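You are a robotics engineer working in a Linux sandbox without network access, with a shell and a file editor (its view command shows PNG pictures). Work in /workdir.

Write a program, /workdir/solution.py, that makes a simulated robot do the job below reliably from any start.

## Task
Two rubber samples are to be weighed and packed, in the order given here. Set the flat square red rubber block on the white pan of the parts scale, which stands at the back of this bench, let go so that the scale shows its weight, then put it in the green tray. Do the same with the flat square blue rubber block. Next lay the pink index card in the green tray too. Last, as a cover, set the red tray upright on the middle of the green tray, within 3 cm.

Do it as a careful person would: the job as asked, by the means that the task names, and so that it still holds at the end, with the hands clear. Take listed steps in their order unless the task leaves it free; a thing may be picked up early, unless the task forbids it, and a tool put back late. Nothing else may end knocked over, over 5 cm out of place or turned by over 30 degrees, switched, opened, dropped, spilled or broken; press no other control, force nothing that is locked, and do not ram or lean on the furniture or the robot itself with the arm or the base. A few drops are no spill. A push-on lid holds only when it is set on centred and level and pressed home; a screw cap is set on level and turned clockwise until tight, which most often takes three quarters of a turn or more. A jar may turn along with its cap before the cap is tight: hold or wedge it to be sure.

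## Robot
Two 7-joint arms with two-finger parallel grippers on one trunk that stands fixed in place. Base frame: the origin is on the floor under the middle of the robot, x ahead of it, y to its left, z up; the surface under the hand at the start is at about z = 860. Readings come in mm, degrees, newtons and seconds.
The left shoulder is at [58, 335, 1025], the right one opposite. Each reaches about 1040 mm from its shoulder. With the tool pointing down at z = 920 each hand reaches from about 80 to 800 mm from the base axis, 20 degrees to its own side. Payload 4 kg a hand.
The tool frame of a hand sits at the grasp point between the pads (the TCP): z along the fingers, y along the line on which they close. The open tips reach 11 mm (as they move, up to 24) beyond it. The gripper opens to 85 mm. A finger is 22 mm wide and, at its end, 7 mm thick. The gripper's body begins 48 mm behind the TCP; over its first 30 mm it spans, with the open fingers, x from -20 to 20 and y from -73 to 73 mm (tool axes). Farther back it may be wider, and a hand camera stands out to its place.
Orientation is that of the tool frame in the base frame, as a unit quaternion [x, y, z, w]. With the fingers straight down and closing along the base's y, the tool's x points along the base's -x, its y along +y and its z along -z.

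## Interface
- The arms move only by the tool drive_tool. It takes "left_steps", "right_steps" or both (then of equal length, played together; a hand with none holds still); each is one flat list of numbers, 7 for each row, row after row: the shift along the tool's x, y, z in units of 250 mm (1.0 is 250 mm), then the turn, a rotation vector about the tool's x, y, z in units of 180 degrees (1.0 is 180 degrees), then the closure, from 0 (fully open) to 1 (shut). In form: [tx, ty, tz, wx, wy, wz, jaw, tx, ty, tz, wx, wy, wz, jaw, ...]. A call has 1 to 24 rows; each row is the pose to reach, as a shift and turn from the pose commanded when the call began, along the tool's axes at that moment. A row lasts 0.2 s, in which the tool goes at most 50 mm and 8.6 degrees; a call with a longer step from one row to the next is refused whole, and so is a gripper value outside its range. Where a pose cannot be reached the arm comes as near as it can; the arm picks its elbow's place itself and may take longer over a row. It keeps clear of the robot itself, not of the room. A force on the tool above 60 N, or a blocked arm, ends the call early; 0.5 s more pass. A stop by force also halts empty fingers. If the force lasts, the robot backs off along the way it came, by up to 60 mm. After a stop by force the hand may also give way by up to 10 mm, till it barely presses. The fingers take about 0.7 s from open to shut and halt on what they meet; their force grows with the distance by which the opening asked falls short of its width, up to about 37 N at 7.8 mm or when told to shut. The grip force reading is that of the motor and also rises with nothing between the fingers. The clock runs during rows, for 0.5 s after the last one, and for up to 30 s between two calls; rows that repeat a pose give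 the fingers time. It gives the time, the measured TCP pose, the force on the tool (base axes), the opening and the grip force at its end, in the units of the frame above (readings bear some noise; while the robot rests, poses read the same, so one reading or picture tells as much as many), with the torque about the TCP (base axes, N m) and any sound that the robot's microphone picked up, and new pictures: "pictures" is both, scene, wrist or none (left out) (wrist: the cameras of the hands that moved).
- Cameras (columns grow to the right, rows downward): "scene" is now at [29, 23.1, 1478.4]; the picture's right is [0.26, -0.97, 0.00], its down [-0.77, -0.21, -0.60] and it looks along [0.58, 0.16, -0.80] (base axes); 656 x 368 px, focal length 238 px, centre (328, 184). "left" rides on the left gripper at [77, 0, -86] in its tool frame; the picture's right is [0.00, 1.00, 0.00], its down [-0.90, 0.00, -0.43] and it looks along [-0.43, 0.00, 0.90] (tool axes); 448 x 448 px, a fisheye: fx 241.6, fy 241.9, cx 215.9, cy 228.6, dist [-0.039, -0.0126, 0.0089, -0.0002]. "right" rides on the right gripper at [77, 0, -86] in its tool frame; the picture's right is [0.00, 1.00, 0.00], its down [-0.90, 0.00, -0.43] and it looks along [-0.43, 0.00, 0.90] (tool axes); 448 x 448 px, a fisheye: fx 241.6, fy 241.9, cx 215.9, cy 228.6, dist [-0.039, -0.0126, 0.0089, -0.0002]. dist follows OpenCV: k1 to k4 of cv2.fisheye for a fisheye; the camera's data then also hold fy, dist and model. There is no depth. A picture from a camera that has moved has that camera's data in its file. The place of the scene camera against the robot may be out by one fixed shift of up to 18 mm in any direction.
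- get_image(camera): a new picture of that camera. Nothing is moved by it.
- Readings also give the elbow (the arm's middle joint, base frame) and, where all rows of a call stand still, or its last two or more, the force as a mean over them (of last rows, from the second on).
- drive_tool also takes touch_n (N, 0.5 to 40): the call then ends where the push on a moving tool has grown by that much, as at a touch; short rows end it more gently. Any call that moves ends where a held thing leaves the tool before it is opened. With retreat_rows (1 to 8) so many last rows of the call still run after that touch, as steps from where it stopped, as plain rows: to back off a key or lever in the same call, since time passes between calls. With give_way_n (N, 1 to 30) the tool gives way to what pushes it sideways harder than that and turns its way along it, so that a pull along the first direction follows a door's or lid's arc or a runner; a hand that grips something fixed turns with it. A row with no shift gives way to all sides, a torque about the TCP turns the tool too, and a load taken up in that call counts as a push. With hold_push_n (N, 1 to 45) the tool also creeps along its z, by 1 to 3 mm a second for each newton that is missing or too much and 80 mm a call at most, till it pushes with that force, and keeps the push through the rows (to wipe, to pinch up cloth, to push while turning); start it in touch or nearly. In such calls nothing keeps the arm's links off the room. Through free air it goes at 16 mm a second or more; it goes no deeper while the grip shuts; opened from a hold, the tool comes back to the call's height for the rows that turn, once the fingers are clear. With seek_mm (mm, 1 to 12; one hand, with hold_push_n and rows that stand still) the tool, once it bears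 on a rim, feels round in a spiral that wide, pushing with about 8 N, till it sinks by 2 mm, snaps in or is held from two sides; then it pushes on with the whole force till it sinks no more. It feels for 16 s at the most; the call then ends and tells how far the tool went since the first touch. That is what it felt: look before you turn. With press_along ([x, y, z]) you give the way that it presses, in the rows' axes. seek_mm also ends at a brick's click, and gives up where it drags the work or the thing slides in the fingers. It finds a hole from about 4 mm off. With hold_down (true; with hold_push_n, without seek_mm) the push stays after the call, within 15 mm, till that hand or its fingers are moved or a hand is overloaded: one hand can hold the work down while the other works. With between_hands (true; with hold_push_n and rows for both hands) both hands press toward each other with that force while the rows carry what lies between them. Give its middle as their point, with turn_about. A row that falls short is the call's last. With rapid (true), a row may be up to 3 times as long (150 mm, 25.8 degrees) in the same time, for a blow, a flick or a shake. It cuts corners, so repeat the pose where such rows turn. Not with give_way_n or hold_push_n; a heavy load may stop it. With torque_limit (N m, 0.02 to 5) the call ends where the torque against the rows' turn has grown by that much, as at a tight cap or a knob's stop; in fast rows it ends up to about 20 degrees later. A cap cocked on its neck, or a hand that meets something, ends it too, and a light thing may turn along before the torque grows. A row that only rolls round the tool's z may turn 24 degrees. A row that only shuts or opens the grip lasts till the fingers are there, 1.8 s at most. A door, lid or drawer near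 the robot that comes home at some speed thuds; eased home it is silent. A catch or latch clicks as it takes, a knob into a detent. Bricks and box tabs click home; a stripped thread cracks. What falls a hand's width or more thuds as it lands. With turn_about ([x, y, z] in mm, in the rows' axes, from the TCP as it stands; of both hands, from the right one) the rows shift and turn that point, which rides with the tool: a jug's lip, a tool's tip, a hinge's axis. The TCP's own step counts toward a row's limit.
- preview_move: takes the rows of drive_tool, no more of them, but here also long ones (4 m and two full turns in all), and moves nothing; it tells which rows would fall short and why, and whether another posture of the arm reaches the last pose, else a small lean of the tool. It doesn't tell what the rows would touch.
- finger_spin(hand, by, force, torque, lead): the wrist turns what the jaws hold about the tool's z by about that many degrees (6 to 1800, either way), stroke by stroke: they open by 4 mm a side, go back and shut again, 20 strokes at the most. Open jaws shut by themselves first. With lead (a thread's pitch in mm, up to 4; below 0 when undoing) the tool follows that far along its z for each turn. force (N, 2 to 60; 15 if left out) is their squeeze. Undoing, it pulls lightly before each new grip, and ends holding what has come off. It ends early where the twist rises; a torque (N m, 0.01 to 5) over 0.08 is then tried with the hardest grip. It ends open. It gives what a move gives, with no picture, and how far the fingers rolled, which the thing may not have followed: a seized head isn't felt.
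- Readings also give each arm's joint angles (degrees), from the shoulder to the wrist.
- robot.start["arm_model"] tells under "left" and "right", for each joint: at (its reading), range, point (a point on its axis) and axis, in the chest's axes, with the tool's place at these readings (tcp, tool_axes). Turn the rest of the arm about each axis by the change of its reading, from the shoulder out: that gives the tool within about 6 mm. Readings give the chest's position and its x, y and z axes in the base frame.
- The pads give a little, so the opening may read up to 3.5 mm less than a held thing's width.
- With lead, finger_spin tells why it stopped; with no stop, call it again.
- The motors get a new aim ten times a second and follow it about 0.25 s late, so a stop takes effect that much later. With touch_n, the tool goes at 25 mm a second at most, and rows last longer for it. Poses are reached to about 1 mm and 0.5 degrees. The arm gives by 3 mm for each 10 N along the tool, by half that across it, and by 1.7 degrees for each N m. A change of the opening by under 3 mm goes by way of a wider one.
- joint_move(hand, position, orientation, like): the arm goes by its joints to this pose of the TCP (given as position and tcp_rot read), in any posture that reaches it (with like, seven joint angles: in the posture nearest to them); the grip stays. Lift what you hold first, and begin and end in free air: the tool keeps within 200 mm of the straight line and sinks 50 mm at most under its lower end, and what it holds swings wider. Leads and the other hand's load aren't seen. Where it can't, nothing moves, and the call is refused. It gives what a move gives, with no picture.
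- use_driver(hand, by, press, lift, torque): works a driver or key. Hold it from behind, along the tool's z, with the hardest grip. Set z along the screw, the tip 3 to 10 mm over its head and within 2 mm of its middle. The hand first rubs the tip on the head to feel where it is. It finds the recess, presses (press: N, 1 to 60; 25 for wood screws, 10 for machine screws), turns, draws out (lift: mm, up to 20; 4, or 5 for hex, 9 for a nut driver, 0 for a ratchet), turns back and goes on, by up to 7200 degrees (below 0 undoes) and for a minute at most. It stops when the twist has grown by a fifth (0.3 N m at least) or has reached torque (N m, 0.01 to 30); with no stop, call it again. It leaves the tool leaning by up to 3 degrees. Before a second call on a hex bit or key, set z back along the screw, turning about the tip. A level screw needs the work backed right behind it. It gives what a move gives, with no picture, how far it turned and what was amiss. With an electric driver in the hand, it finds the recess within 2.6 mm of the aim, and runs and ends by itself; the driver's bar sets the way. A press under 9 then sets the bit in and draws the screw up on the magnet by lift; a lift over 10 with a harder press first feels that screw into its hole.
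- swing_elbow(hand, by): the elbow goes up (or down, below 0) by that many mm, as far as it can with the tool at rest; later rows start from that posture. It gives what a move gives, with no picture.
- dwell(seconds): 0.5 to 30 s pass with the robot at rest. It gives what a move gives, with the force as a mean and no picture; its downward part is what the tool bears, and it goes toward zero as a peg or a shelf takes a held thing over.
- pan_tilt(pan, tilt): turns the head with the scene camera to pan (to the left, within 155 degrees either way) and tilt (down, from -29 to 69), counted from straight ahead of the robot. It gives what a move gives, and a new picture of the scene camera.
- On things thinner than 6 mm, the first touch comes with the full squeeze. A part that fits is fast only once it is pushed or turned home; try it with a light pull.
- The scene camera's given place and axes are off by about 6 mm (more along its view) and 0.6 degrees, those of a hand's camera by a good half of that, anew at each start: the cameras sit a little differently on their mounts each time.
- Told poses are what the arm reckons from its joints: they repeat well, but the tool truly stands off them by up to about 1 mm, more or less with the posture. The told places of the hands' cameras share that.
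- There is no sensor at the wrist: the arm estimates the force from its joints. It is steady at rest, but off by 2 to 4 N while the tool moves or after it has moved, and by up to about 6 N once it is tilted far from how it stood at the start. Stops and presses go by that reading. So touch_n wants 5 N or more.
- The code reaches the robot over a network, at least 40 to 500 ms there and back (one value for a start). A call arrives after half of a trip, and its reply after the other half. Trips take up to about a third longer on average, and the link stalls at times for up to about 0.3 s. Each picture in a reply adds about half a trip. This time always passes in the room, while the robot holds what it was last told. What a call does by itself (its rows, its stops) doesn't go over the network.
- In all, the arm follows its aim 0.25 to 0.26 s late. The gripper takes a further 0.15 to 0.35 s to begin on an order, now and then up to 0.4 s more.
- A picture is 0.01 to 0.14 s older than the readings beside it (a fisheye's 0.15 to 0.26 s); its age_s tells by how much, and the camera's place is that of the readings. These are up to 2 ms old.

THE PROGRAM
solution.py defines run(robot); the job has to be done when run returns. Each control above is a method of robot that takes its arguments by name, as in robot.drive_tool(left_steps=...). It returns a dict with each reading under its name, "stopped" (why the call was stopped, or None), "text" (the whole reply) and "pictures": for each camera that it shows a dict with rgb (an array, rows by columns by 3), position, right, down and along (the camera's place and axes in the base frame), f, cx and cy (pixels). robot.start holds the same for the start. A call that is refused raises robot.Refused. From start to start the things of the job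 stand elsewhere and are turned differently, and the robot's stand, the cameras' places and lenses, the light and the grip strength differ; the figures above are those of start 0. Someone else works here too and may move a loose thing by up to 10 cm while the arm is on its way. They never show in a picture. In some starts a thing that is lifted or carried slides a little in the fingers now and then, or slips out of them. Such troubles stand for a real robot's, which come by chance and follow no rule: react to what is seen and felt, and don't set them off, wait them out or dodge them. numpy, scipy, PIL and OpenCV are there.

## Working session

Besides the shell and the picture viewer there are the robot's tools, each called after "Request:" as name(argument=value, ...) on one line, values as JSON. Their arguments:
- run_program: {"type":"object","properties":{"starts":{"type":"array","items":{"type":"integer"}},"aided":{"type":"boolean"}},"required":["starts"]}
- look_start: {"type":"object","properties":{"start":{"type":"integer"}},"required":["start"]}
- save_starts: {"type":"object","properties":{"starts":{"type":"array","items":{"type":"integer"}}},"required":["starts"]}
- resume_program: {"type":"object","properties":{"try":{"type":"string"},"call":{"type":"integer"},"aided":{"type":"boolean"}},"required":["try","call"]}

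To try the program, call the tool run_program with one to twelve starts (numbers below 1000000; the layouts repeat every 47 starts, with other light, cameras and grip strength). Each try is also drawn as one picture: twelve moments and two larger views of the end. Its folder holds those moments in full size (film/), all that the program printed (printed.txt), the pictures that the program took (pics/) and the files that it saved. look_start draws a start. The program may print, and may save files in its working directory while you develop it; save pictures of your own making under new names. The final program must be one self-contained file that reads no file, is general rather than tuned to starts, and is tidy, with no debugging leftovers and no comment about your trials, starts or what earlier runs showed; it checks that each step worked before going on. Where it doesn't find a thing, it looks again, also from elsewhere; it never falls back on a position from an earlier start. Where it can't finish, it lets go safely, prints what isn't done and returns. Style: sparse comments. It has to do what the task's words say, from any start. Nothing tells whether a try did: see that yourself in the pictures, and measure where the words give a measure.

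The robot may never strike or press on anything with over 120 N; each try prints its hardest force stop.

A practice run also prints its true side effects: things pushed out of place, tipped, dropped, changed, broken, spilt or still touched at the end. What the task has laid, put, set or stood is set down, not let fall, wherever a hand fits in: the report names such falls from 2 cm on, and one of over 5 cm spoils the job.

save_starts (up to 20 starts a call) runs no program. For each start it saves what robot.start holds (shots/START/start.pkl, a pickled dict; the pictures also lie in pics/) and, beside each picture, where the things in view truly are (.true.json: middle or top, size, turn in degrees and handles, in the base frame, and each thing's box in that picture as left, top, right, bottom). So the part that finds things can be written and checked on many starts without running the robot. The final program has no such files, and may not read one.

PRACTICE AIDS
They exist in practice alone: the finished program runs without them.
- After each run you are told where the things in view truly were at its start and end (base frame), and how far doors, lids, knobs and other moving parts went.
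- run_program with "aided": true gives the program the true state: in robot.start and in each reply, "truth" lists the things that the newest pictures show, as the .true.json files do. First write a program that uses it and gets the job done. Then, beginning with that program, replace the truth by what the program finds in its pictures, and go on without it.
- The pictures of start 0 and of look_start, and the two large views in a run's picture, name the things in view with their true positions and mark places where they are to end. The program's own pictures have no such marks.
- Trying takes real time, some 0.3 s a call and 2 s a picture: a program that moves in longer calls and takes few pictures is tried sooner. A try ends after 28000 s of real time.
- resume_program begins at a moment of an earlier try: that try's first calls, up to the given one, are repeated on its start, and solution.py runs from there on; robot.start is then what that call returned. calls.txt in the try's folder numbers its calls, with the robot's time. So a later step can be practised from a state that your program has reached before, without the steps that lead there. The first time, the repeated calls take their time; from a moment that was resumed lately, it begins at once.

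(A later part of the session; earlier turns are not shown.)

View /workdir/dev/m.png

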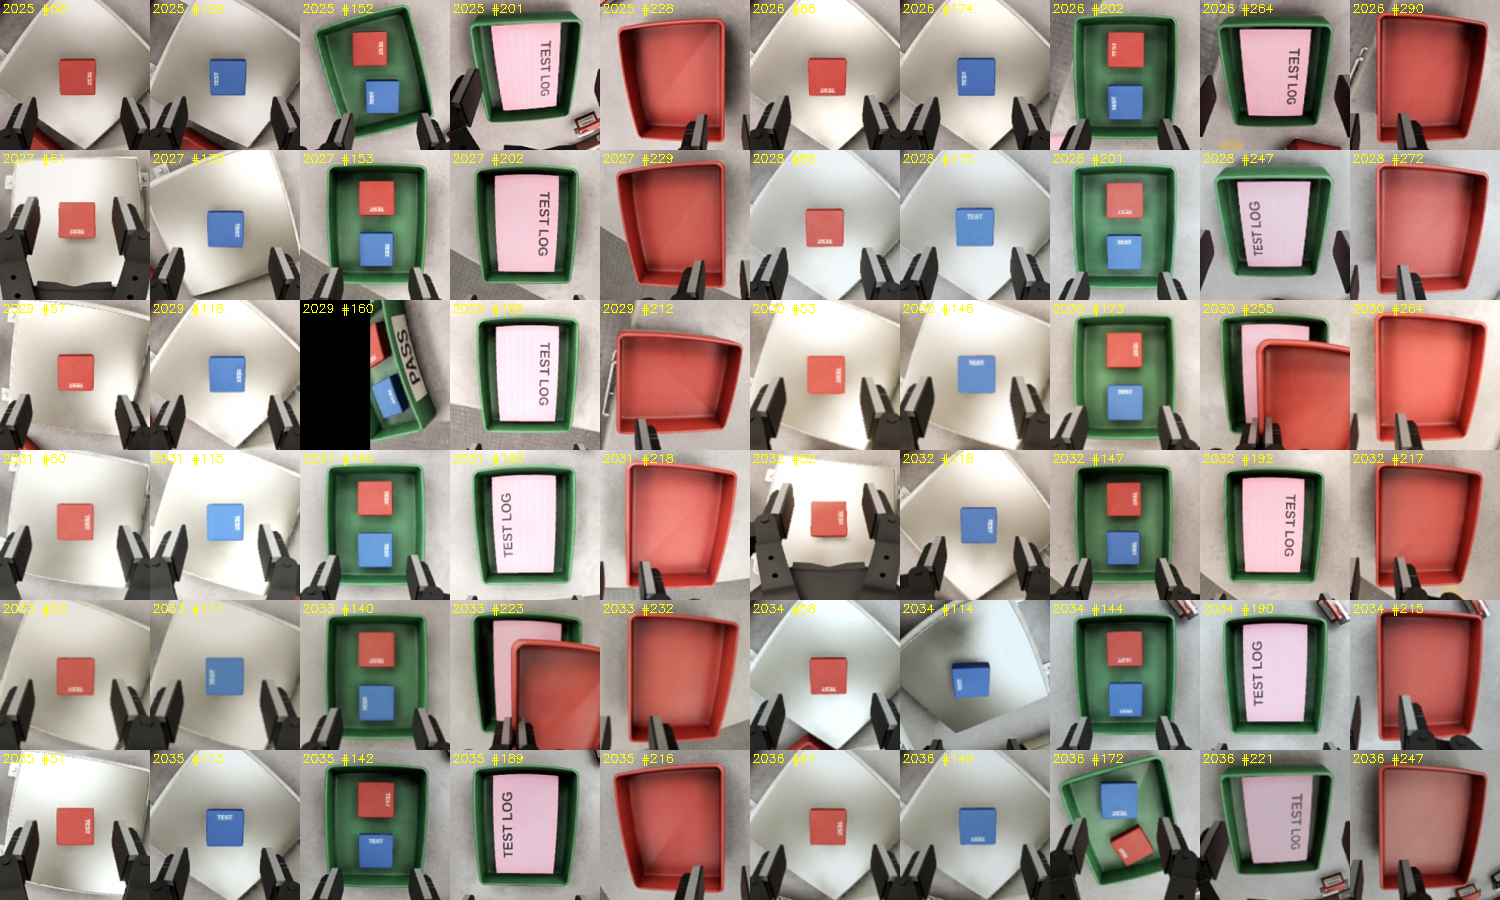

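Request:
run_program(starts=[2037,2038,2039,2040,2041,2042,2043,2044,2045,2046,2047])

```text
start 2037: the program ran to its end; ended at 421 s after 243 calls; force stops 0; side effects: none; picture: runs/043_start2037/film.png
truly, at the start (base frame, mm): rubber sample middle [829.0, 194.0, 868.0], turned 3.0 degrees; parts scale pan top [535.0, -255.0, 898.0], turned 180.0 degrees; green parts tray middle [691.0, 235.0, 877.0], turned 93.0 degrees; rubber sample middle [279.0, 271.0, 868.0], turned 32.0 degrees; index card middle [456.0, 229.0, 861.0], turned 75.0 degrees; red parts tray middle [614.0, -22.0, 877.0], turned -169.0 degrees; parts scale power switch middle [408.0, -188.0, 927.0], turned to 44.0 degrees (shut 0.0, open 44.0); parts scale tare button middle [355.0, -189.0, 917.0], slid to -0.0 (shut 0.0, open 3.0); parts scale hold button middle [302.0, -189.0, 917.0], slid to -0.0 (shut 0.0, open 3.0); rubber stamp middle [290.0, 100.0, 899.0], turned 180.0 degrees; nose cone middle [290.0, 22.0, 897.0], turned 177.0 degrees; parts scale load cell middle [535.0, -255.0, 895.0], slid to 0.0 (shut -1.0, open 4.0); parts scale cord middle [345.0, -414.0, 874.0]
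truly, at the end (base frame, mm): parts scale pan top [535.0, -255.0, 898.0], turned 180.0 degrees; green parts tray middle [691.0, 235.0, 877.0], turned 93.0 degrees; red parts tray middle [692.0, 234.0, 912.0], turned -87.0 degrees; parts scale plug middle [335.0, -496.0, 960.0], turned 180.0 degrees; servo middle [810.0, 12.0, 878.0], turned 175.0 degrees; servo middle [890.0, 12.0, 878.0], turned -173.0 degrees; parts scale cord middle [345.0, -414.0, 874.0]; servo middle [970.0, 12.0, 878.0], turned -178.0 degrees; servo tester pulse dial middle [743.0, -186.0, 921.0], turned to 0.0 degrees (shut 0.0, open 100.0)
truly, parts that move: parts scale power switch turns from 0 (shut) to 44 (open) degrees: 44 at the start, 44 to 44 on the way, 44 at the end; parts scale tare button slides from 0 (shut) to 3 (open) mm: -0 at the start, -0 to -0 on the way, -0 at the end; parts scale hold button slides from 0 (shut) to 3 (open) mm: -0 at the start, -0 to -0 on the way, -0 at the end; parts scale load cell slides from -1 (shut) to 4 (open) mm: 0 at the start, 0 to 0.3 on the way, -0 at the end; servo tester pulse dial turns from 0 (shut) to 100 (open) degrees: 0 at the start, 0 to 0 on the way, 0 at the end; servo tester power switch turns from 0 (shut) to 44 (open) degrees: -0 at the start, -0 to -0 on the way, -0 at the end; hardness tester zero button slides from 0 (shut) to 3 (open) mm: -0 at the start, -0 to -0 on the way, -0 at the end; servo tester pointer turns from -50 (shut) to 50 (open) degrees: 0 at the start, 0 to 0 on the way, 0 at the end
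Setback: the red block slipped out of the fingers.
Setback: the red block slipped out of the fingers.
Done.

start 2038: the program ran to its end; ended at 377 s after 199 calls; force stops 0; side effects: none; picture: runs/043_start2038/film.png
truly, at the start (base frame, mm): rubber sample middle [738.0, 81.0, 868.0], turned -178.0 degrees; parts scale pan top [485.0, -255.0, 898.0], turned 180.0 degrees; green parts tray middle [582.0, 258.0, 877.0], turned 156.0 degrees; rubber sample middle [448.0, 152.0, 868.0], turned -91.0 degrees; index card middle [410.0, 251.0, 861.0], turned -8.0 degrees; red parts tray middle [557.0, 43.0, 877.0], turned 99.0 degrees; parts scale power switch middle [358.0, -188.0, 927.0], turned to 44.0 degrees (shut 0.0, open 44.0); parts scale tare button middle [305.0, -189.0, 917.0], slid to -0.0 (shut 0.0, open 3.0); parts scale hold button middle [252.0, -189.0, 917.0], slid to -0.0 (shut 0.0, open 3.0); rubber stamp middle [240.0, 100.0, 899.0], turned 180.0 degrees; nose cone middle [240.0, 10.0, 897.0], turned 177.0 degrees; parts scale load cell middle [485.0, -255.0, 895.0], slid to 0.0 (shut -1.0, open 4.0); servo tester pulse dial middle [693.0, -186.0, 921.0], turned to 0.0 degrees (shut 0.0, open 100.0); parts scale cord middle [295.0, -414.0, 874.0]
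truly, at the end (base frame, mm): parts scale pan top [485.0, -255.0, 898.0], turned 180.0 degrees; green parts tray middle [582.0, 258.0, 877.0], turned 156.0 degrees; red parts tray middle [583.0, 257.0, 912.0], turned 156.0 degrees; parts scale plug middle [285.0, -496.0, 960.0], turned 180.0 degrees; servo middle [760.0, 0.0, 878.0], turned 175.0 degrees; parts scale cord middle [295.0, -414.0, 874.0]; rubber stamp middle [240.0, 100.0, 899.0], turned 180.0 degrees; servo middle [840.0, 0.0, 878.0], turned -173.0 degrees; nose cone middle [240.0, 10.0, 897.0], turned 177.0 degrees; servo tester pulse dial middle [693.0, -186.0, 921.0], turned to 0.0 degrees (shut 0.0, open 100.0)
truly, parts that move: parts scale power switch turns from 0 (shut) to 44 (open) degrees: 44 at the start, 44 to 44 on the way, 44 at the end; parts scale tare button slides from 0 (shut) to 3 (open) mm: -0 at the start, -0 to -0 on the way, -0 at the end; parts scale hold button slides from 0 (shut) to 3 (open) mm: -0 at the start, -0 to -0 on the way, -0 at the end; parts scale load cell slides from -1 (shut) to 4 (open) mm: 0 at the start, 0 to 0.4 on the way, -0 at the end; servo tester pulse dial turns from 0 (shut) to 100 (open) degrees: 0 at the start, 0 to 0 on the way, 0 at the end; servo tester power switch turns from 0 (shut) to 44 (open) degrees: -0 at the start, -0 to -0 on the way, -0 at the end; hardness tester zero button slides from 0 (shut) to 3 (open) mm: -0 at the start, -0 to -0 on the way, -0 at the end; hardness tester ram slides from 0 (shut) to 46 (open) mm: 0 at the start, 0 to 0 on the way, 0 at the end
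Setback: the fingers did not get hold of the index card.
Done.

start 2039: the program ran to its end; ended at 289 s after 180 calls; force stops 0; side effects: none; picture: runs/043_start2039/film.png
truly, at the start (base frame, mm): rubber sample middle [794.0, 63.0, 868.0], turned 3.0 degrees; parts scale pan top [535.0, -305.0, 898.0], turned 180.0 degrees; green parts tray middle [612.0, 11.0, 877.0], turned 177.0 degrees; rubber sample middle [355.0, 113.0, 868.0], turned -104.0 degrees; index card middle [533.0, 146.0, 861.0], turned -141.0 degrees; red parts tray middle [431.0, -31.0, 877.0], turned 168.0 degrees; parts scale power switch middle [408.0, -238.0, 927.0], turned to 44.0 degrees (shut 0.0, open 44.0); parts scale tare button middle [355.0, -239.0, 917.0], slid to -0.0 (shut 0.0, open 3.0); parts scale hold button middle [302.0, -239.0, 917.0], slid to -0.0 (shut 0.0, open 3.0); rubber stamp middle [290.0, 50.0, 899.0], turned 180.0 degrees; parts scale load cell middle [535.0, -305.0, 895.0], slid to 0.0 (shut -1.0, open 4.0); nose cone middle [290.0, -130.0, 897.0], turned 177.0 degrees; parts scale plug middle [335.0, -546.0, 960.0], turned 180.0 degrees; parts scale cord middle [345.0, -464.0, 874.0]; servo tester pulse dial middle [743.0, -236.0, 921.0], turned to 0.0 degrees (shut 0.0, open 100.0)
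truly, at the end (base frame, mm): parts scale pan top [535.0, -305.0, 898.0], turned 180.0 degrees; green parts tray middle [612.0, 11.0, 877.0], turned 177.0 degrees; red parts tray middle [613.0, 10.0, 912.0], turned 177.0 degrees; parts scale plug middle [335.0, -546.0, 960.0], turned 180.0 degrees; parts scale cord middle [345.0, -464.0, 874.0]; servo middle [810.0, -140.0, 878.0], turned 175.0 degrees; servo tester pulse dial middle [743.0, -236.0, 921.0], turned to 0.0 degrees (shut 0.0, open 100.0); rubber stamp middle [290.0, 50.0, 899.0], turned 180.0 degrees; parts scale power switch middle [408.0, -238.0, 927.0], turned to 44.0 degrees (shut 0.0, open 44.0); servo middle [890.0, -140.0, 878.0], turned -173.0 degrees; parts scale load cell middle [535.0, -305.0, 895.0], slid to -0.0 (shut -1.0, open 4.0); nose cone middle [290.0, -130.0, 897.0], turned 177.0 degrees; parts scale tare button middle [355.0, -239.0, 917.0], slid to -0.0 (shut 0.0, open 3.0); parts scale hold button middle [302.0, -239.0, 917.0], slid to -0.0 (shut 0.0, open 3.0); servo tester middle [820.0, -280.0, 920.0], turned 180.0 degrees
truly, parts that move: parts scale power switch turns from 0 (shut) to 44 (open) degrees: 44 at the start, 44 to 44 on the way, 44 at the end; parts scale tare button slides from 0 (shut) to 3 (open) mm: -0 at the start, -0 to -0 on the way, -0 at the end; parts scale hold button slides from 0 (shut) to 3 (open) mm: -0 at the start, -0 to -0 on the way, -0 at the end; parts scale load cell slides from -1 (shut) to 4 (open) mm: 0 at the start, 0 to 0.2 on the way, -0 at the end; servo tester pulse dial turns from 0 (shut) to 100 (open) degrees: 0 at the start, 0 to 0 on the way, 0 at the end; servo tester power switch turns from 0 (shut) to 44 (open) degrees: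 -0 at the start, -0 to -0 on the way, -0 at the end; hardness tester zero button slides from 0 (shut) to 3 (open) mm: -0 at the start, -0 to -0 on the way, -0 at the end; servo tester pointer turns from -50 (shut) to 50 (open) degrees: 0 at the start, 0 to 0 on the way, 0 at the end
Done.

start 2040: the program ran to its end; ended at 355 s after 205 calls; force stops 0; side effects: none; picture: runs/043_start2040/film.png
truly, at the start (base frame, mm): rubber sample middle [647.0, 242.0, 868.0], turned -86.0 degrees; parts scale pan top [485.0, -255.0, 898.0], turned 180.0 degrees; green parts tray middle [592.0, 85.0, 877.0], turned 39.0 degrees; rubber sample middle [258.0, 240.0, 868.0], turned -133.0 degrees; index card middle [460.0, 259.0, 861.0], turned -57.0 degrees; red parts tray middle [372.0, 16.0, 877.0], turned -67.0 degrees; parts scale power switch middle [358.0, -188.0, 927.0], turned to 44.0 degrees (shut 0.0, open 44.0); parts scale tare button middle [305.0, -189.0, 917.0], slid to -0.0 (shut 0.0, open 3.0); parts scale load cell middle [485.0, -255.0, 895.0], slid to 0.0 (shut -1.0, open 4.0); parts scale hold button middle [252.0, -189.0, 917.0], slid to -0.0 (shut 0.0, open 3.0); nose cone middle [240.0, -81.0, 897.0], turned 177.0 degrees; servo tester pulse dial middle [693.0, -186.0, 921.0], turned to 0.0 degrees (shut 0.0, open 100.0); rubber stamp middle [240.0, 100.0, 899.0], turned 180.0 degrees; servo tester middle [770.0, -230.0, 920.0], turned 180.0 degrees; servo middle [760.0, -91.0, 878.0], turned 175.0 degrees; parts scale cord middle [295.0, -414.0, 874.0]
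truly, at the end (base frame, mm): parts scale pan top [485.0, -255.0, 898.0], turned 180.0 degrees; green parts tray middle [593.0, 84.0, 877.0], turned 39.0 degrees; red parts tray middle [593.0, 84.0, 912.0], turned -142.0 degrees; parts scale plug middle [285.0, -496.0, 960.0], turned 180.0 degrees; servo middle [760.0, -91.0, 878.0], turned 175.0 degrees; servo middle [840.0, -91.0, 878.0], turned -173.0 degrees; servo tester pulse dial middle [693.0, -186.0, 921.0], turned to 0.0 degrees (shut 0.0, open 100.0); parts scale cord middle [295.0, -414.0, 874.0]; servo middle [920.0, -91.0, 878.0], turned -178.0 degrees; servo tester middle [770.0, -230.0, 920.0], turned 180.0 degrees
truly, parts that move: parts scale power switch turns from 0 (shut) to 44 (open) degrees: 44 at the start, 44 to 44 on the way, 44 at the end; parts scale tare button slides from 0 (shut) to 3 (open) mm: -0 at the start, -0 to -0 on the way, -0 at the end; parts scale load cell slides from -1 (shut) to 4 (open) mm: 0 at the start, 0 to 0.2 on the way, -0 at the end; parts scale hold button slides from 0 (shut) to 3 (open) mm: -0 at the start, -0 to -0 on the way, -0 at the end; servo tester pulse dial turns from 0 (shut) to 100 (open) degrees: 0 at the start, 0 to 0 on the way, 0 at the end; servo tester power switch turns from 0 (shut) to 44 (open) degrees: -0 at the start, -0 to -0 on the way, -0 at the end; hardness tester zero button slides from 0 (shut) to 3 (open) mm: -0 at the start, -0 to -0 on the way, -0 at the end; hardness tester ram slides from 0 (shut) to 46 (open) mm: 0 at the start, 0 to 0 on the way, 0 at the end
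Done.

start 2041: the program ran to its end; ended at 402 s after 223 calls; force stops 0; side effects: none; picture: runs/043_start2041/film.png
truly, at the start (base frame, mm): rubber sample middle [777.0, 287.0, 868.0], turned 96.0 degrees; parts scale pan top [485.0, -255.0, 898.0], turned 180.0 degrees; green parts tray middle [571.0, 244.0, 877.0], turned -147.0 degrees; rubber sample middle [249.0, 201.0, 868.0], turned -173.0 degrees; index card middle [383.0, 190.0, 861.0], turned 169.0 degrees; red parts tray middle [368.0, 27.0, 877.0], turned -176.0 degrees; parts scale power switch middle [358.0, -188.0, 927.0], turned to 44.0 degrees (shut 0.0, open 44.0); parts scale tare button middle [305.0, -189.0, 917.0], slid to -0.0 (shut 0.0, open 3.0); parts scale load cell middle [485.0, -255.0, 895.0], slid to 0.0 (shut -1.0, open 4.0); parts scale hold button middle [252.0, -189.0, 917.0], slid to -0.0 (shut 0.0, open 3.0); servo tester pulse dial middle [693.0, -186.0, 921.0], turned to 0.0 degrees (shut 0.0, open 100.0); servo middle [706.0, -50.0, 878.0], turned 175.0 degrees; nose cone middle [186.0, -40.0, 897.0], turned 177.0 degrees; rubber stamp middle [240.0, 100.0, 899.0], turned 180.0 degrees; servo tester power switch middle [773.0, -180.0, 920.0], turned to -0.0 degrees (shut 0.0, open 44.0); servo tester middle [770.0, -230.0, 920.0], turned 180.0 degrees
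truly, at the end (base frame, mm): parts scale pan top [485.0, -255.0, 898.0], turned 180.0 degrees; green parts tray middle [572.0, 243.0, 877.0], turned -148.0 degrees; red parts tray middle [572.0, 243.0, 912.0], turned -148.0 degrees; parts scale plug middle [285.0, -496.0, 960.0], turned 180.0 degrees; parts scale cord middle [295.0, -414.0, 874.0]; rubber stamp middle [240.0, 100.0, 899.0], turned 180.0 degrees; preparation bench spare motor drawer middle [480.0, 135.0, 693.0], slid to 0.0 (shut 0.0, open 328.0); servo middle [706.0, -50.0, 878.0], turned 175.0 degrees
truly, parts that move: parts scale power switch turns from 0 (shut) to 44 (open) degrees: 44 at the start, 44 to 44 on the way, 44 at the end; parts scale tare button slides from 0 (shut) to 3 (open) mm: -0 at the start, -0 to -0 on the way, -0 at the end; parts scale load cell slides from -1 (shut) to 4 (open) mm: 0 at the start, 0 to 0.2 on the way, -0 at the end; parts scale hold button slides from 0 (shut) to 3 (open) mm: -0 at the start, -0 to -0 on the way, -0 at the end; servo tester pulse dial turns from 0 (shut) to 100 (open) degrees: 0 at the start, 0 to 0 on the way, 0 at the end; servo tester power switch turns from 0 (shut) to 44 (open) degrees: -0 at the start, -0 to -0 on the way, -0 at the end; preparation bench spare motor drawer slides from 0 (shut) to 328 (open) mm: 0 at the start, 0 to 0 on the way, 0 at the end; hardness tester zero button slides from 0 (shut) to 3 (open) mm: -0 at the start, -0 to -0 on the way, -0 at the end
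Setback: the red block slipped out of the fingers.
Setback: the index card slipped out of the fingers.
Done.

start 2042: the program ran to its end; ended at 317 s after 189 calls; force stops 0; side effects: none; picture: runs/043_start2042/film.png
truly, at the start (base frame, mm): rubber sample middle [708.0, 213.0, 868.0], turned -72.0 degrees; parts scale pan top [485.0, -255.0, 898.0], turned 180.0 degrees; green parts tray middle [671.0, 66.0, 877.0], turned 69.0 degrees; rubber sample middle [335.0, 136.0, 868.0], turned 87.0 degrees; index card middle [509.0, 238.0, 861.0], turned -36.0 degrees; red parts tray middle [414.0, -65.0, 877.0], turned 13.0 degrees; parts scale power switch middle [358.0, -188.0, 927.0], turned to 44.0 degrees (shut 0.0, open 44.0); parts scale tare button middle [305.0, -189.0, 917.0], slid to -0.0 (shut 0.0, open 3.0); parts scale load cell middle [485.0, -255.0, 895.0], slid to 0.0 (shut -1.0, open 4.0); parts scale hold button middle [252.0, -189.0, 917.0], slid to -0.0 (shut 0.0, open 3.0); nose cone middle [240.0, -68.0, 897.0], turned 177.0 degrees; servo tester pulse dial middle [693.0, -186.0, 921.0], turned to 0.0 degrees (shut 0.0, open 100.0); parts scale cord middle [295.0, -414.0, 874.0]; parts scale plug middle [285.0, -496.0, 960.0], turned 180.0 degrees; servo tester middle [770.0, -230.0, 920.0], turned 180.0 degrees; rubber stamp middle [240.0, 100.0, 899.0], turned 180.0 degrees
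truly, at the end (base frame, mm): parts scale pan top [485.0, -255.0, 898.0], turned 180.0 degrees; green parts tray middle [673.0, 66.0, 877.0], turned 68.0 degrees; red parts tray middle [676.0, 63.0, 912.0], turned 69.0 degrees; parts scale plug middle [285.0, -496.0, 960.0], turned 180.0 degrees; servo middle [760.0, -78.0, 878.0], turned 175.0 degrees; servo middle [840.0, -78.0, 878.0], turned -173.0 degrees; servo tester pulse dial middle [693.0, -186.0, 921.0], turned to 0.0 degrees (shut 0.0, open 100.0); servo tester power switch middle [773.0, -180.0, 920.0], turned to -0.0 degrees (shut 0.0, open 44.0); servo middle [920.0, -78.0, 878.0], turned -178.0 degrees; parts scale cord middle [295.0, -414.0, 874.0]; servo tester middle [770.0, -230.0, 920.0], turned 180.0 degrees
truly, parts that move: parts scale power switch turns from 0 (shut) to 44 (open) degrees: 44 at the start, 44 to 44 on the way, 44 at the end; parts scale tare button slides from 0 (shut) to 3 (open) mm: -0 at the start, -0 to -0 on the way, -0 at the end; parts scale load cell slides from -1 (shut) to 4 (open) mm: 0 at the start, 0 to 0.2 on the way, -0 at the end; parts scale hold button slides from 0 (shut) to 3 (open) mm: -0 at the start, -0 to -0 on the way, -0 at the end; servo tester pulse dial turns from 0 (shut) to 100 (open) degrees: 0 at the start, 0 to 0 on the way, 0 at the end; servo tester power switch turns from 0 (shut) to 44 (open) degrees: -0 at the start, -0 to -0 on the way, -0 at the end; preparation bench spare motor drawer slides from 0 (shut) to 328 (open) mm: 0 at the start, 0 to 0 on the way, 0 at the end; hardness tester zero button slides from 0 (shut) to 3 (open) mm: -0 at the start, -0 to -0 on the way, -0 at the end
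Done.

start 2043: the program ran to its end; ended at 321 s after 214 calls; force stops 0; side effects: none; picture: runs/043_start2043/film.png
truly, at the start (base frame, mm): rubber sample middle [819.0, 254.0, 868.0], turned 179.0 degrees; parts scale pan top [485.0, -255.0, 898.0], turned 180.0 degrees; green parts tray middle [641.0, 55.0, 877.0], turned -77.0 degrees; rubber sample middle [443.0, 289.0, 868.0], turned -41.0 degrees; index card middle [477.0, 146.0, 861.0], turned -130.0 degrees; red parts tray middle [382.0, -2.0, 877.0], turned 10.0 degrees; parts scale power switch middle [358.0, -188.0, 927.0], turned to 44.0 degrees (shut 0.0, open 44.0); parts scale tare button middle [305.0, -189.0, 917.0], slid to -0.0 (shut 0.0, open 3.0); parts scale load cell middle [485.0, -255.0, 895.0], slid to 0.0 (shut -1.0, open 4.0); parts scale hold button middle [252.0, -189.0, 917.0], slid to -0.0 (shut 0.0, open 3.0); nose cone middle [240.0, -82.0, 897.0], turned 177.0 degrees; servo tester pulse dial middle [693.0, -186.0, 921.0], turned to 0.0 degrees (shut 0.0, open 100.0); rubber stamp middle [240.0, 100.0, 899.0], turned 180.0 degrees; servo middle [760.0, -92.0, 878.0], turned 175.0 degrees; servo tester middle [770.0, -230.0, 920.0], turned 180.0 degrees; parts scale cord middle [295.0, -414.0, 874.0]
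truly, at the end (base frame, mm): parts scale pan top [485.0, -255.0, 898.0], turned 180.0 degrees; green parts tray middle [641.0, 55.0, 877.0], turned -77.0 degrees; red parts tray middle [641.0, 55.0, 912.0], turned -78.0 degrees; parts scale plug middle [285.0, -496.0, 960.0], turned 180.0 degrees; servo tester pulse dial middle [693.0, -186.0, 921.0], turned to 0.0 degrees (shut 0.0, open 100.0); servo middle [760.0, -92.0, 878.0], turned 175.0 degrees; servo middle [840.0, -92.0, 878.0], turned -173.0 degrees; parts scale power switch middle [358.0, -188.0, 927.0], turned to 44.0 degrees (shut 0.0, open 44.0); parts scale load cell middle [485.0, -255.0, 895.0], slid to -0.0 (shut -1.0, open 4.0); parts scale cord middle [295.0, -414.0, 874.0]; servo tester middle [770.0, -230.0, 920.0], turned 180.0 degrees; parts scale tare button middle [305.0, -189.0, 917.0], slid to -0.0 (shut 0.0, open 3.0); rubber stamp middle [240.0, 100.0, 899.0], turned 180.0 degrees; servo middle [920.0, -92.0, 878.0], turned -178.0 degrees; nose cone middle [240.0, -82.0, 897.0], turned 177.0 degrees; parts scale hold button middle [252.0, -189.0, 917.0], slid to -0.0 (shut 0.0, open 3.0)
truly, parts that move: parts scale power switch turns from 0 (shut) to 44 (open) degrees: 44 at the start, 44 to 44 on the way, 44 at the end; parts scale tare button slides from 0 (shut) to 3 (open) mm: -0 at the start, -0 to -0 on the way, -0 at the end; parts scale load cell slides from -1 (shut) to 4 (open) mm: 0 at the start, 0 to 0.2 on the way, -0 at the end; parts scale hold button slides from 0 (shut) to 3 (open) mm: -0 at the start, -0 to -0 on the way, -0 at the end; servo tester pulse dial turns from 0 (shut) to 100 (open) degrees: 0 at the start, 0 to 0 on the way, 0 at the end; servo tester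 power switch turns from 0 (shut) to 44 (open) degrees: -0 at the start, -0 to -0 on the way, -0 at the end; hardness tester zero button slides from 0 (shut) to 3 (open) mm: -0 at the start, -0 to -0 on the way, -0 at the end; hardness tester ram slides from 0 (shut) to 46 (open) mm: 0 at the start, 0 to 0 on the way, 0 at the end
Done.

start 2044: the program ran to its end; ended at 335 s after 200 calls; force stops 0; side effects: none; picture: runs/043_start2044/film.png
truly, at the start (base frame, mm): rubber sample middle [815.0, 259.0, 868.0], turned -63.0 degrees; parts scale pan top [485.0, -255.0, 898.0], turned 180.0 degrees; green parts tray middle [608.0, 173.0, 877.0], turned -27.0 degrees; rubber sample middle [320.0, 266.0, 868.0], turned -27.0 degrees; index card middle [434.0, 148.0, 861.0], turned 149.0 degrees; red parts tray middle [364.0, 28.0, 877.0], turned -93.0 degrees; parts scale power switch middle [358.0, -188.0, 927.0], turned to 44.0 degrees (shut 0.0, open 44.0); parts scale tare button middle [305.0, -189.0, 917.0], slid to -0.0 (shut 0.0, open 3.0); parts scale load cell middle [485.0, -255.0, 895.0], slid to 0.0 (shut -1.0, open 4.0); parts scale hold button middle [252.0, -189.0, 917.0], slid to -0.0 (shut 0.0, open 3.0); servo tester pulse dial middle [693.0, -186.0, 921.0], turned to 0.0 degrees (shut 0.0, open 100.0); nose cone middle [240.0, 1.0, 897.0], turned 177.0 degrees; rubber stamp middle [240.0, 100.0, 899.0], turned 180.0 degrees; servo tester power switch middle [773.0, -180.0, 920.0], turned to -0.0 degrees (shut 0.0, open 44.0); servo tester middle [770.0, -230.0, 920.0], turned 180.0 degrees; servo middle [760.0, -9.0, 878.0], turned 175.0 degrees
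truly, at the end (base frame, mm): parts scale pan top [485.0, -255.0, 898.0], turned 180.0 degrees; green parts tray middle [609.0, 173.0, 877.0], turned -27.0 degrees; red parts tray middle [610.0, 173.0, 912.0], turned -26.0 degrees; parts scale plug middle [285.0, -496.0, 960.0], turned 180.0 degrees; servo middle [760.0, -9.0, 878.0], turned 175.0 degrees; parts scale cord middle [295.0, -414.0, 874.0]; servo middle [840.0, -9.0, 878.0], turned -173.0 degrees; servo middle [920.0, -9.0, 878.0], turned -178.0 degrees; servo tester pulse dial middle [693.0, -186.0, 921.0], turned to 0.0 degrees (shut 0.0, open 100.0)
truly, parts that move: parts scale power switch turns from 0 (shut) to 44 (open) degrees: 44 at the start, 44 to 44 on the way, 44 at the end; parts scale tare button slides from 0 (shut) to 3 (open) mm: -0 at the start, -0 to -0 on the way, -0 at the end; parts scale load cell slides from -1 (shut) to 4 (open) mm: 0 at the start, 0 to 0.3 on the way, -0 at the end; parts scale hold button slides from 0 (shut) to 3 (open) mm: -0 at the start, -0 to -0 on the way, -0 at the end; servo tester pulse dial turns from 0 (shut) to 100 (open) degrees: 0 at the start, 0 to 0 on the way, 0 at the end; servo tester power switch turns from 0 (shut) to 44 (open) degrees: -0 at the start, -0 to -0 on the way, -0 at the end; hardness tester zero button slides from 0 (shut) to 3 (open) mm: -0 at the start, -0 to -0 on the way, -0 at the end; hardness tester ram slides from 0 (shut) to 46 (open) mm: 0 at the start, 0 to 0 on the way, 0 at the end
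Done.

start 2045: the program ran to its end; ended at 443 s after 202 calls; force stops 0; side effects: none; picture: runs/043_start2045/film.png
truly, at the start (base frame, mm): rubber sample middle [607.0, 79.0, 868.0], turned 144.0 degrees; parts scale pan top [485.0, -255.0, 898.0], turned 180.0 degrees; green parts tray middle [625.0, 251.0, 877.0], turned 120.0 degrees; rubber sample middle [326.0, 141.0, 868.0], turned -143.0 degrees; index card middle [455.0, 213.0, 861.0], turned 67.0 degrees; red parts tray middle [383.0, 7.0, 877.0], turned -155.0 degrees; parts scale power switch middle [358.0, -188.0, 927.0], turned to 44.0 degrees (shut 0.0, open 44.0); parts scale tare button middle [305.0, -189.0, 917.0], slid to -0.0 (shut 0.0, open 3.0); parts scale hold button middle [252.0, -189.0, 917.0], slid to -0.0 (shut 0.0, open 3.0); nose cone middle [240.0, -12.0, 897.0], turned 177.0 degrees; parts scale load cell middle [485.0, -255.0, 895.0], slid to 0.0 (shut -1.0, open 4.0); rubber stamp middle [240.0, 100.0, 899.0], turned 180.0 degrees; parts scale cord middle [295.0, -414.0, 874.0]; parts scale plug middle [285.0, -496.0, 960.0], turned 180.0 degrees; servo tester pulse dial middle [693.0, -186.0, 921.0], turned to 0.0 degrees (shut 0.0, open 100.0)
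truly, at the end (base frame, mm): parts scale pan top [485.0, -255.0, 898.0], turned 180.0 degrees; green parts tray middle [625.0, 251.0, 877.0], turned 120.0 degrees; red parts tray middle [626.0, 250.0, 912.0], turned 120.0 degrees; parts scale plug middle [285.0, -496.0, 960.0], turned 180.0 degrees; parts scale cord middle [295.0, -414.0, 874.0]; servo middle [760.0, -22.0, 878.0], turned 175.0 degrees; rubber stamp middle [240.0, 100.0, 899.0], turned 180.0 degrees; servo middle [840.0, -22.0, 878.0], turned -173.0 degrees
truly, parts that move: parts scale power switch turns from 0 (shut) to 44 (open) degrees: 44 at the start, 44 to 44 on the way, 44 at the end; parts scale tare button slides from 0 (shut) to 3 (open) mm: -0 at the start, -0 to -0 on the way, -0 at the end; parts scale hold button slides from 0 (shut) to 3 (open) mm: -0 at the start, -0 to -0 on the way, -0 at the end; parts scale load cell slides from -1 (shut) to 4 (open) mm: 0 at the start, 0 to 0.3 on the way, -0 at the end; servo tester pulse dial turns from 0 (shut) to 100 (open) degrees: 0 at the start, 0 to 0 on the way, 0 at the end; servo tester power switch turns from 0 (shut) to 44 (open) degrees: -0 at the start, -0 to -0 on the way, -0 at the end; hardness tester zero button slides from 0 (shut) to 3 (open) mm: -0 at the start, -0 to -0 on the way, -0 at the end; hardness tester ram slides from 0 (shut) to 46 (open) mm: 0 at the start, 0 to 0 on the way, 0 at the end
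Setback: the fingers did not get hold of the index card.
Done.

start 2046: the program ran to its end; ended at 323 s after 186 calls; force stops 0; side effects: none; picture: runs/043_start2046/film.png
truly, at the start (base frame, mm): rubber sample middle [912.0, 211.0, 868.0], turned -33.0 degrees; parts scale pan top [535.0, -305.0, 898.0], turned 180.0 degrees; green parts tray middle [706.0, 148.0, 877.0], turned 118.0 degrees; rubber sample middle [479.0, 96.0, 868.0], turned 159.0 degrees; index card middle [359.0, 163.0, 861.0], turned -20.0 degrees; red parts tray middle [630.0, -78.0, 877.0], turned 98.0 degrees; parts scale power switch middle [408.0, -238.0, 927.0], turned to 44.0 degrees (shut 0.0, open 44.0); parts scale tare button middle [355.0, -239.0, 917.0], slid to -0.0 (shut 0.0, open 3.0); parts scale hold button middle [302.0, -239.0, 917.0], slid to -0.0 (shut 0.0, open 3.0); rubber stamp middle [290.0, 50.0, 899.0], turned 180.0 degrees; nose cone middle [328.0, -90.0, 897.0], turned 177.0 degrees; parts scale load cell middle [535.0, -305.0, 895.0], slid to 0.0 (shut -1.0, open 4.0); parts scale cord middle [345.0, -464.0, 874.0]; parts scale plug middle [335.0, -546.0, 960.0], turned 180.0 degrees; servo tester pulse dial middle [743.0, -236.0, 921.0], turned to 0.0 degrees (shut 0.0, open 100.0)
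truly, at the end (base frame, mm): parts scale pan top [535.0, -305.0, 898.0], turned 180.0 degrees; green parts tray middle [706.0, 148.0, 877.0], turned 118.0 degrees; red parts tray middle [706.0, 148.0, 912.0], turned 117.0 degrees; parts scale plug middle [335.0, -546.0, 960.0], turned 180.0 degrees; parts scale cord middle [345.0, -464.0, 874.0]; servo middle [848.0, -100.0, 878.0], turned 175.0 degrees; servo tester pulse dial middle [743.0, -236.0, 921.0], turned to 0.0 degrees (shut 0.0, open 100.0); servo middle [928.0, -100.0, 878.0], turned -173.0 degrees; rubber stamp middle [290.0, 50.0, 899.0], turned 180.0 degrees; nose cone middle [328.0, -90.0, 897.0], turned 177.0 degrees; parts scale hold button middle [302.0, -239.0, 917.0], slid to -0.0 (shut 0.0, open 3.0); parts scale tare button middle [355.0, -239.0, 917.0], slid to -0.0 (shut 0.0, open 3.0)
truly, parts that move: parts scale power switch turns from 0 (shut) to 44 (open) degrees: 44 at the start, 44 to 44 on the way, 44 at the end; parts scale tare button slides from 0 (shut) to 3 (open) mm: -0 at the start, -0 to -0 on the way, -0 at the end; parts scale hold button slides from 0 (shut) to 3 (open) mm: -0 at the start, -0 to -0 on the way, -0 at the end; parts scale load cell slides from -1 (shut) to 4 (open) mm: 0 at the start, 0 to 0.2 on the way, -0 at the end; servo tester pulse dial turns from 0 (shut) to 100 (open) degrees: 0 at the start, 0 to 0 on the way, 0 at the end; servo tester power switch turns from 0 (shut) to 44 (open) degrees: -0 at the start, -0 to -0 on the way, -0 at the end
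Done.

start 2047: the program ran to its end; ended at 345 s after 182 calls; force stops 0; side effects: none; picture: runs/043_start2047/film.png
truly, at the start (base frame, mm): rubber sample middle [983.0, 191.0, 868.0], turned -87.0 degrees; parts scale pan top [485.0, -255.0, 898.0], turned 180.0 degrees; green parts tray middle [690.0, 177.0, 877.0], turned -30.0 degrees; rubber sample middle [233.0, 275.0, 868.0], turned 91.0 degrees; index card middle [462.0, 97.0, 861.0], turned 121.0 degrees; red parts tray middle [434.0, -40.0, 877.0], turned 177.0 degrees; parts scale power switch middle [358.0, -188.0, 927.0], turned to 44.0 degrees (shut 0.0, open 44.0); parts scale tare button middle [305.0, -189.0, 917.0], slid to -0.0 (shut 0.0, open 3.0); parts scale load cell middle [485.0, -255.0, 895.0], slid to 0.0 (shut -1.0, open 4.0); parts scale hold button middle [252.0, -189.0, 917.0], slid to -0.0 (shut 0.0, open 3.0); nose cone middle [274.0, -40.0, 897.0], turned 177.0 degrees; rubber stamp middle [240.0, 100.0, 899.0], turned 180.0 degrees; servo tester pulse dial middle [693.0, -186.0, 921.0], turned to 0.0 degrees (shut 0.0, open 100.0); servo tester power switch middle [773.0, -180.0, 920.0], turned to -0.0 degrees (shut 0.0, open 44.0); servo tester middle [770.0, -230.0, 920.0], turned 180.0 degrees; parts scale cord middle [295.0, -414.0, 874.0]
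truly, at the end (base frame, mm): parts scale pan top [485.0, -255.0, 898.0], turned 180.0 degrees; green parts tray middle [690.0, 177.0, 877.0], turned -30.0 degrees; red parts tray middle [691.0, 176.0, 912.0], turned 150.0 degrees; parts scale plug middle [285.0, -496.0, 960.0], turned 180.0 degrees; servo middle [794.0, -50.0, 878.0], turned 175.0 degrees; parts scale cord middle [295.0, -414.0, 874.0]; servo middle [874.0, -50.0, 878.0], turned -173.0 degrees; servo middle [954.0, -50.0, 878.0], turned -178.0 degrees; servo tester pulse dial middle [693.0, -186.0, 921.0], turned to 0.0 degrees (shut 0.0, open 100.0)
truly, parts that move: parts scale power switch turns from 0 (shut) to 44 (open) degrees: 44 at the start, 44 to 44 on the way, 44 at the end; parts scale tare button slides from 0 (shut) to 3 (open) mm: -0 at the start, -0 to -0 on the way, -0 at the end; parts scale load cell slides from -1 (shut) to 4 (open) mm: 0 at the start, 0 to 0.2 on the way, -0 at the end; parts scale hold button slides from 0 (shut) to 3 (open) mm: -0 at the start, -0 to -0 on the way, -0 at the end; servo tester pulse dial turns from 0 (shut) to 100 (open) degrees: 0 at the start, 0 to 0 on the way, 0 at the end; servo tester power switch turns from 0 (shut) to 44 (open) degrees: -0 at the start, -0 to -0 on the way, -0 at the end; hardness tester zero button slides from 0 (shut) to 3 (open) mm: -0 at the start, -0 to -0 on the way, -0 at the end; hardness tester ram slides from 0 (shut) to 46 (open) mm: 0 at the start, 0 to 0 on the way, 0 at the end
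Done.
```

```bash
cd /workdir && python3 dev/verify.py runs/043_* && ls -la dev/m.png && cat runs/04[0-3]_*/printed.txt | sort | uniq -c && grep -l slipped runs/04[0-3]_*/printed.txt | wc -l && md5sum solution.py
```

```text
-rw-r--r-- 1 agent agent 1624967 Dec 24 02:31 dev/m.png
     35 Done.
      3 Setback: the blue block slipped out of the fingers.
      2 Setback: the fingers did not get hold of the index card.
      8 Setback: the index card slipped out of the fingers.
      8 Setback: the red block slipped out of the fingers.
11
a8dc2d63ed3ca3f9a9a57c2c8f45e220  solution.py
```

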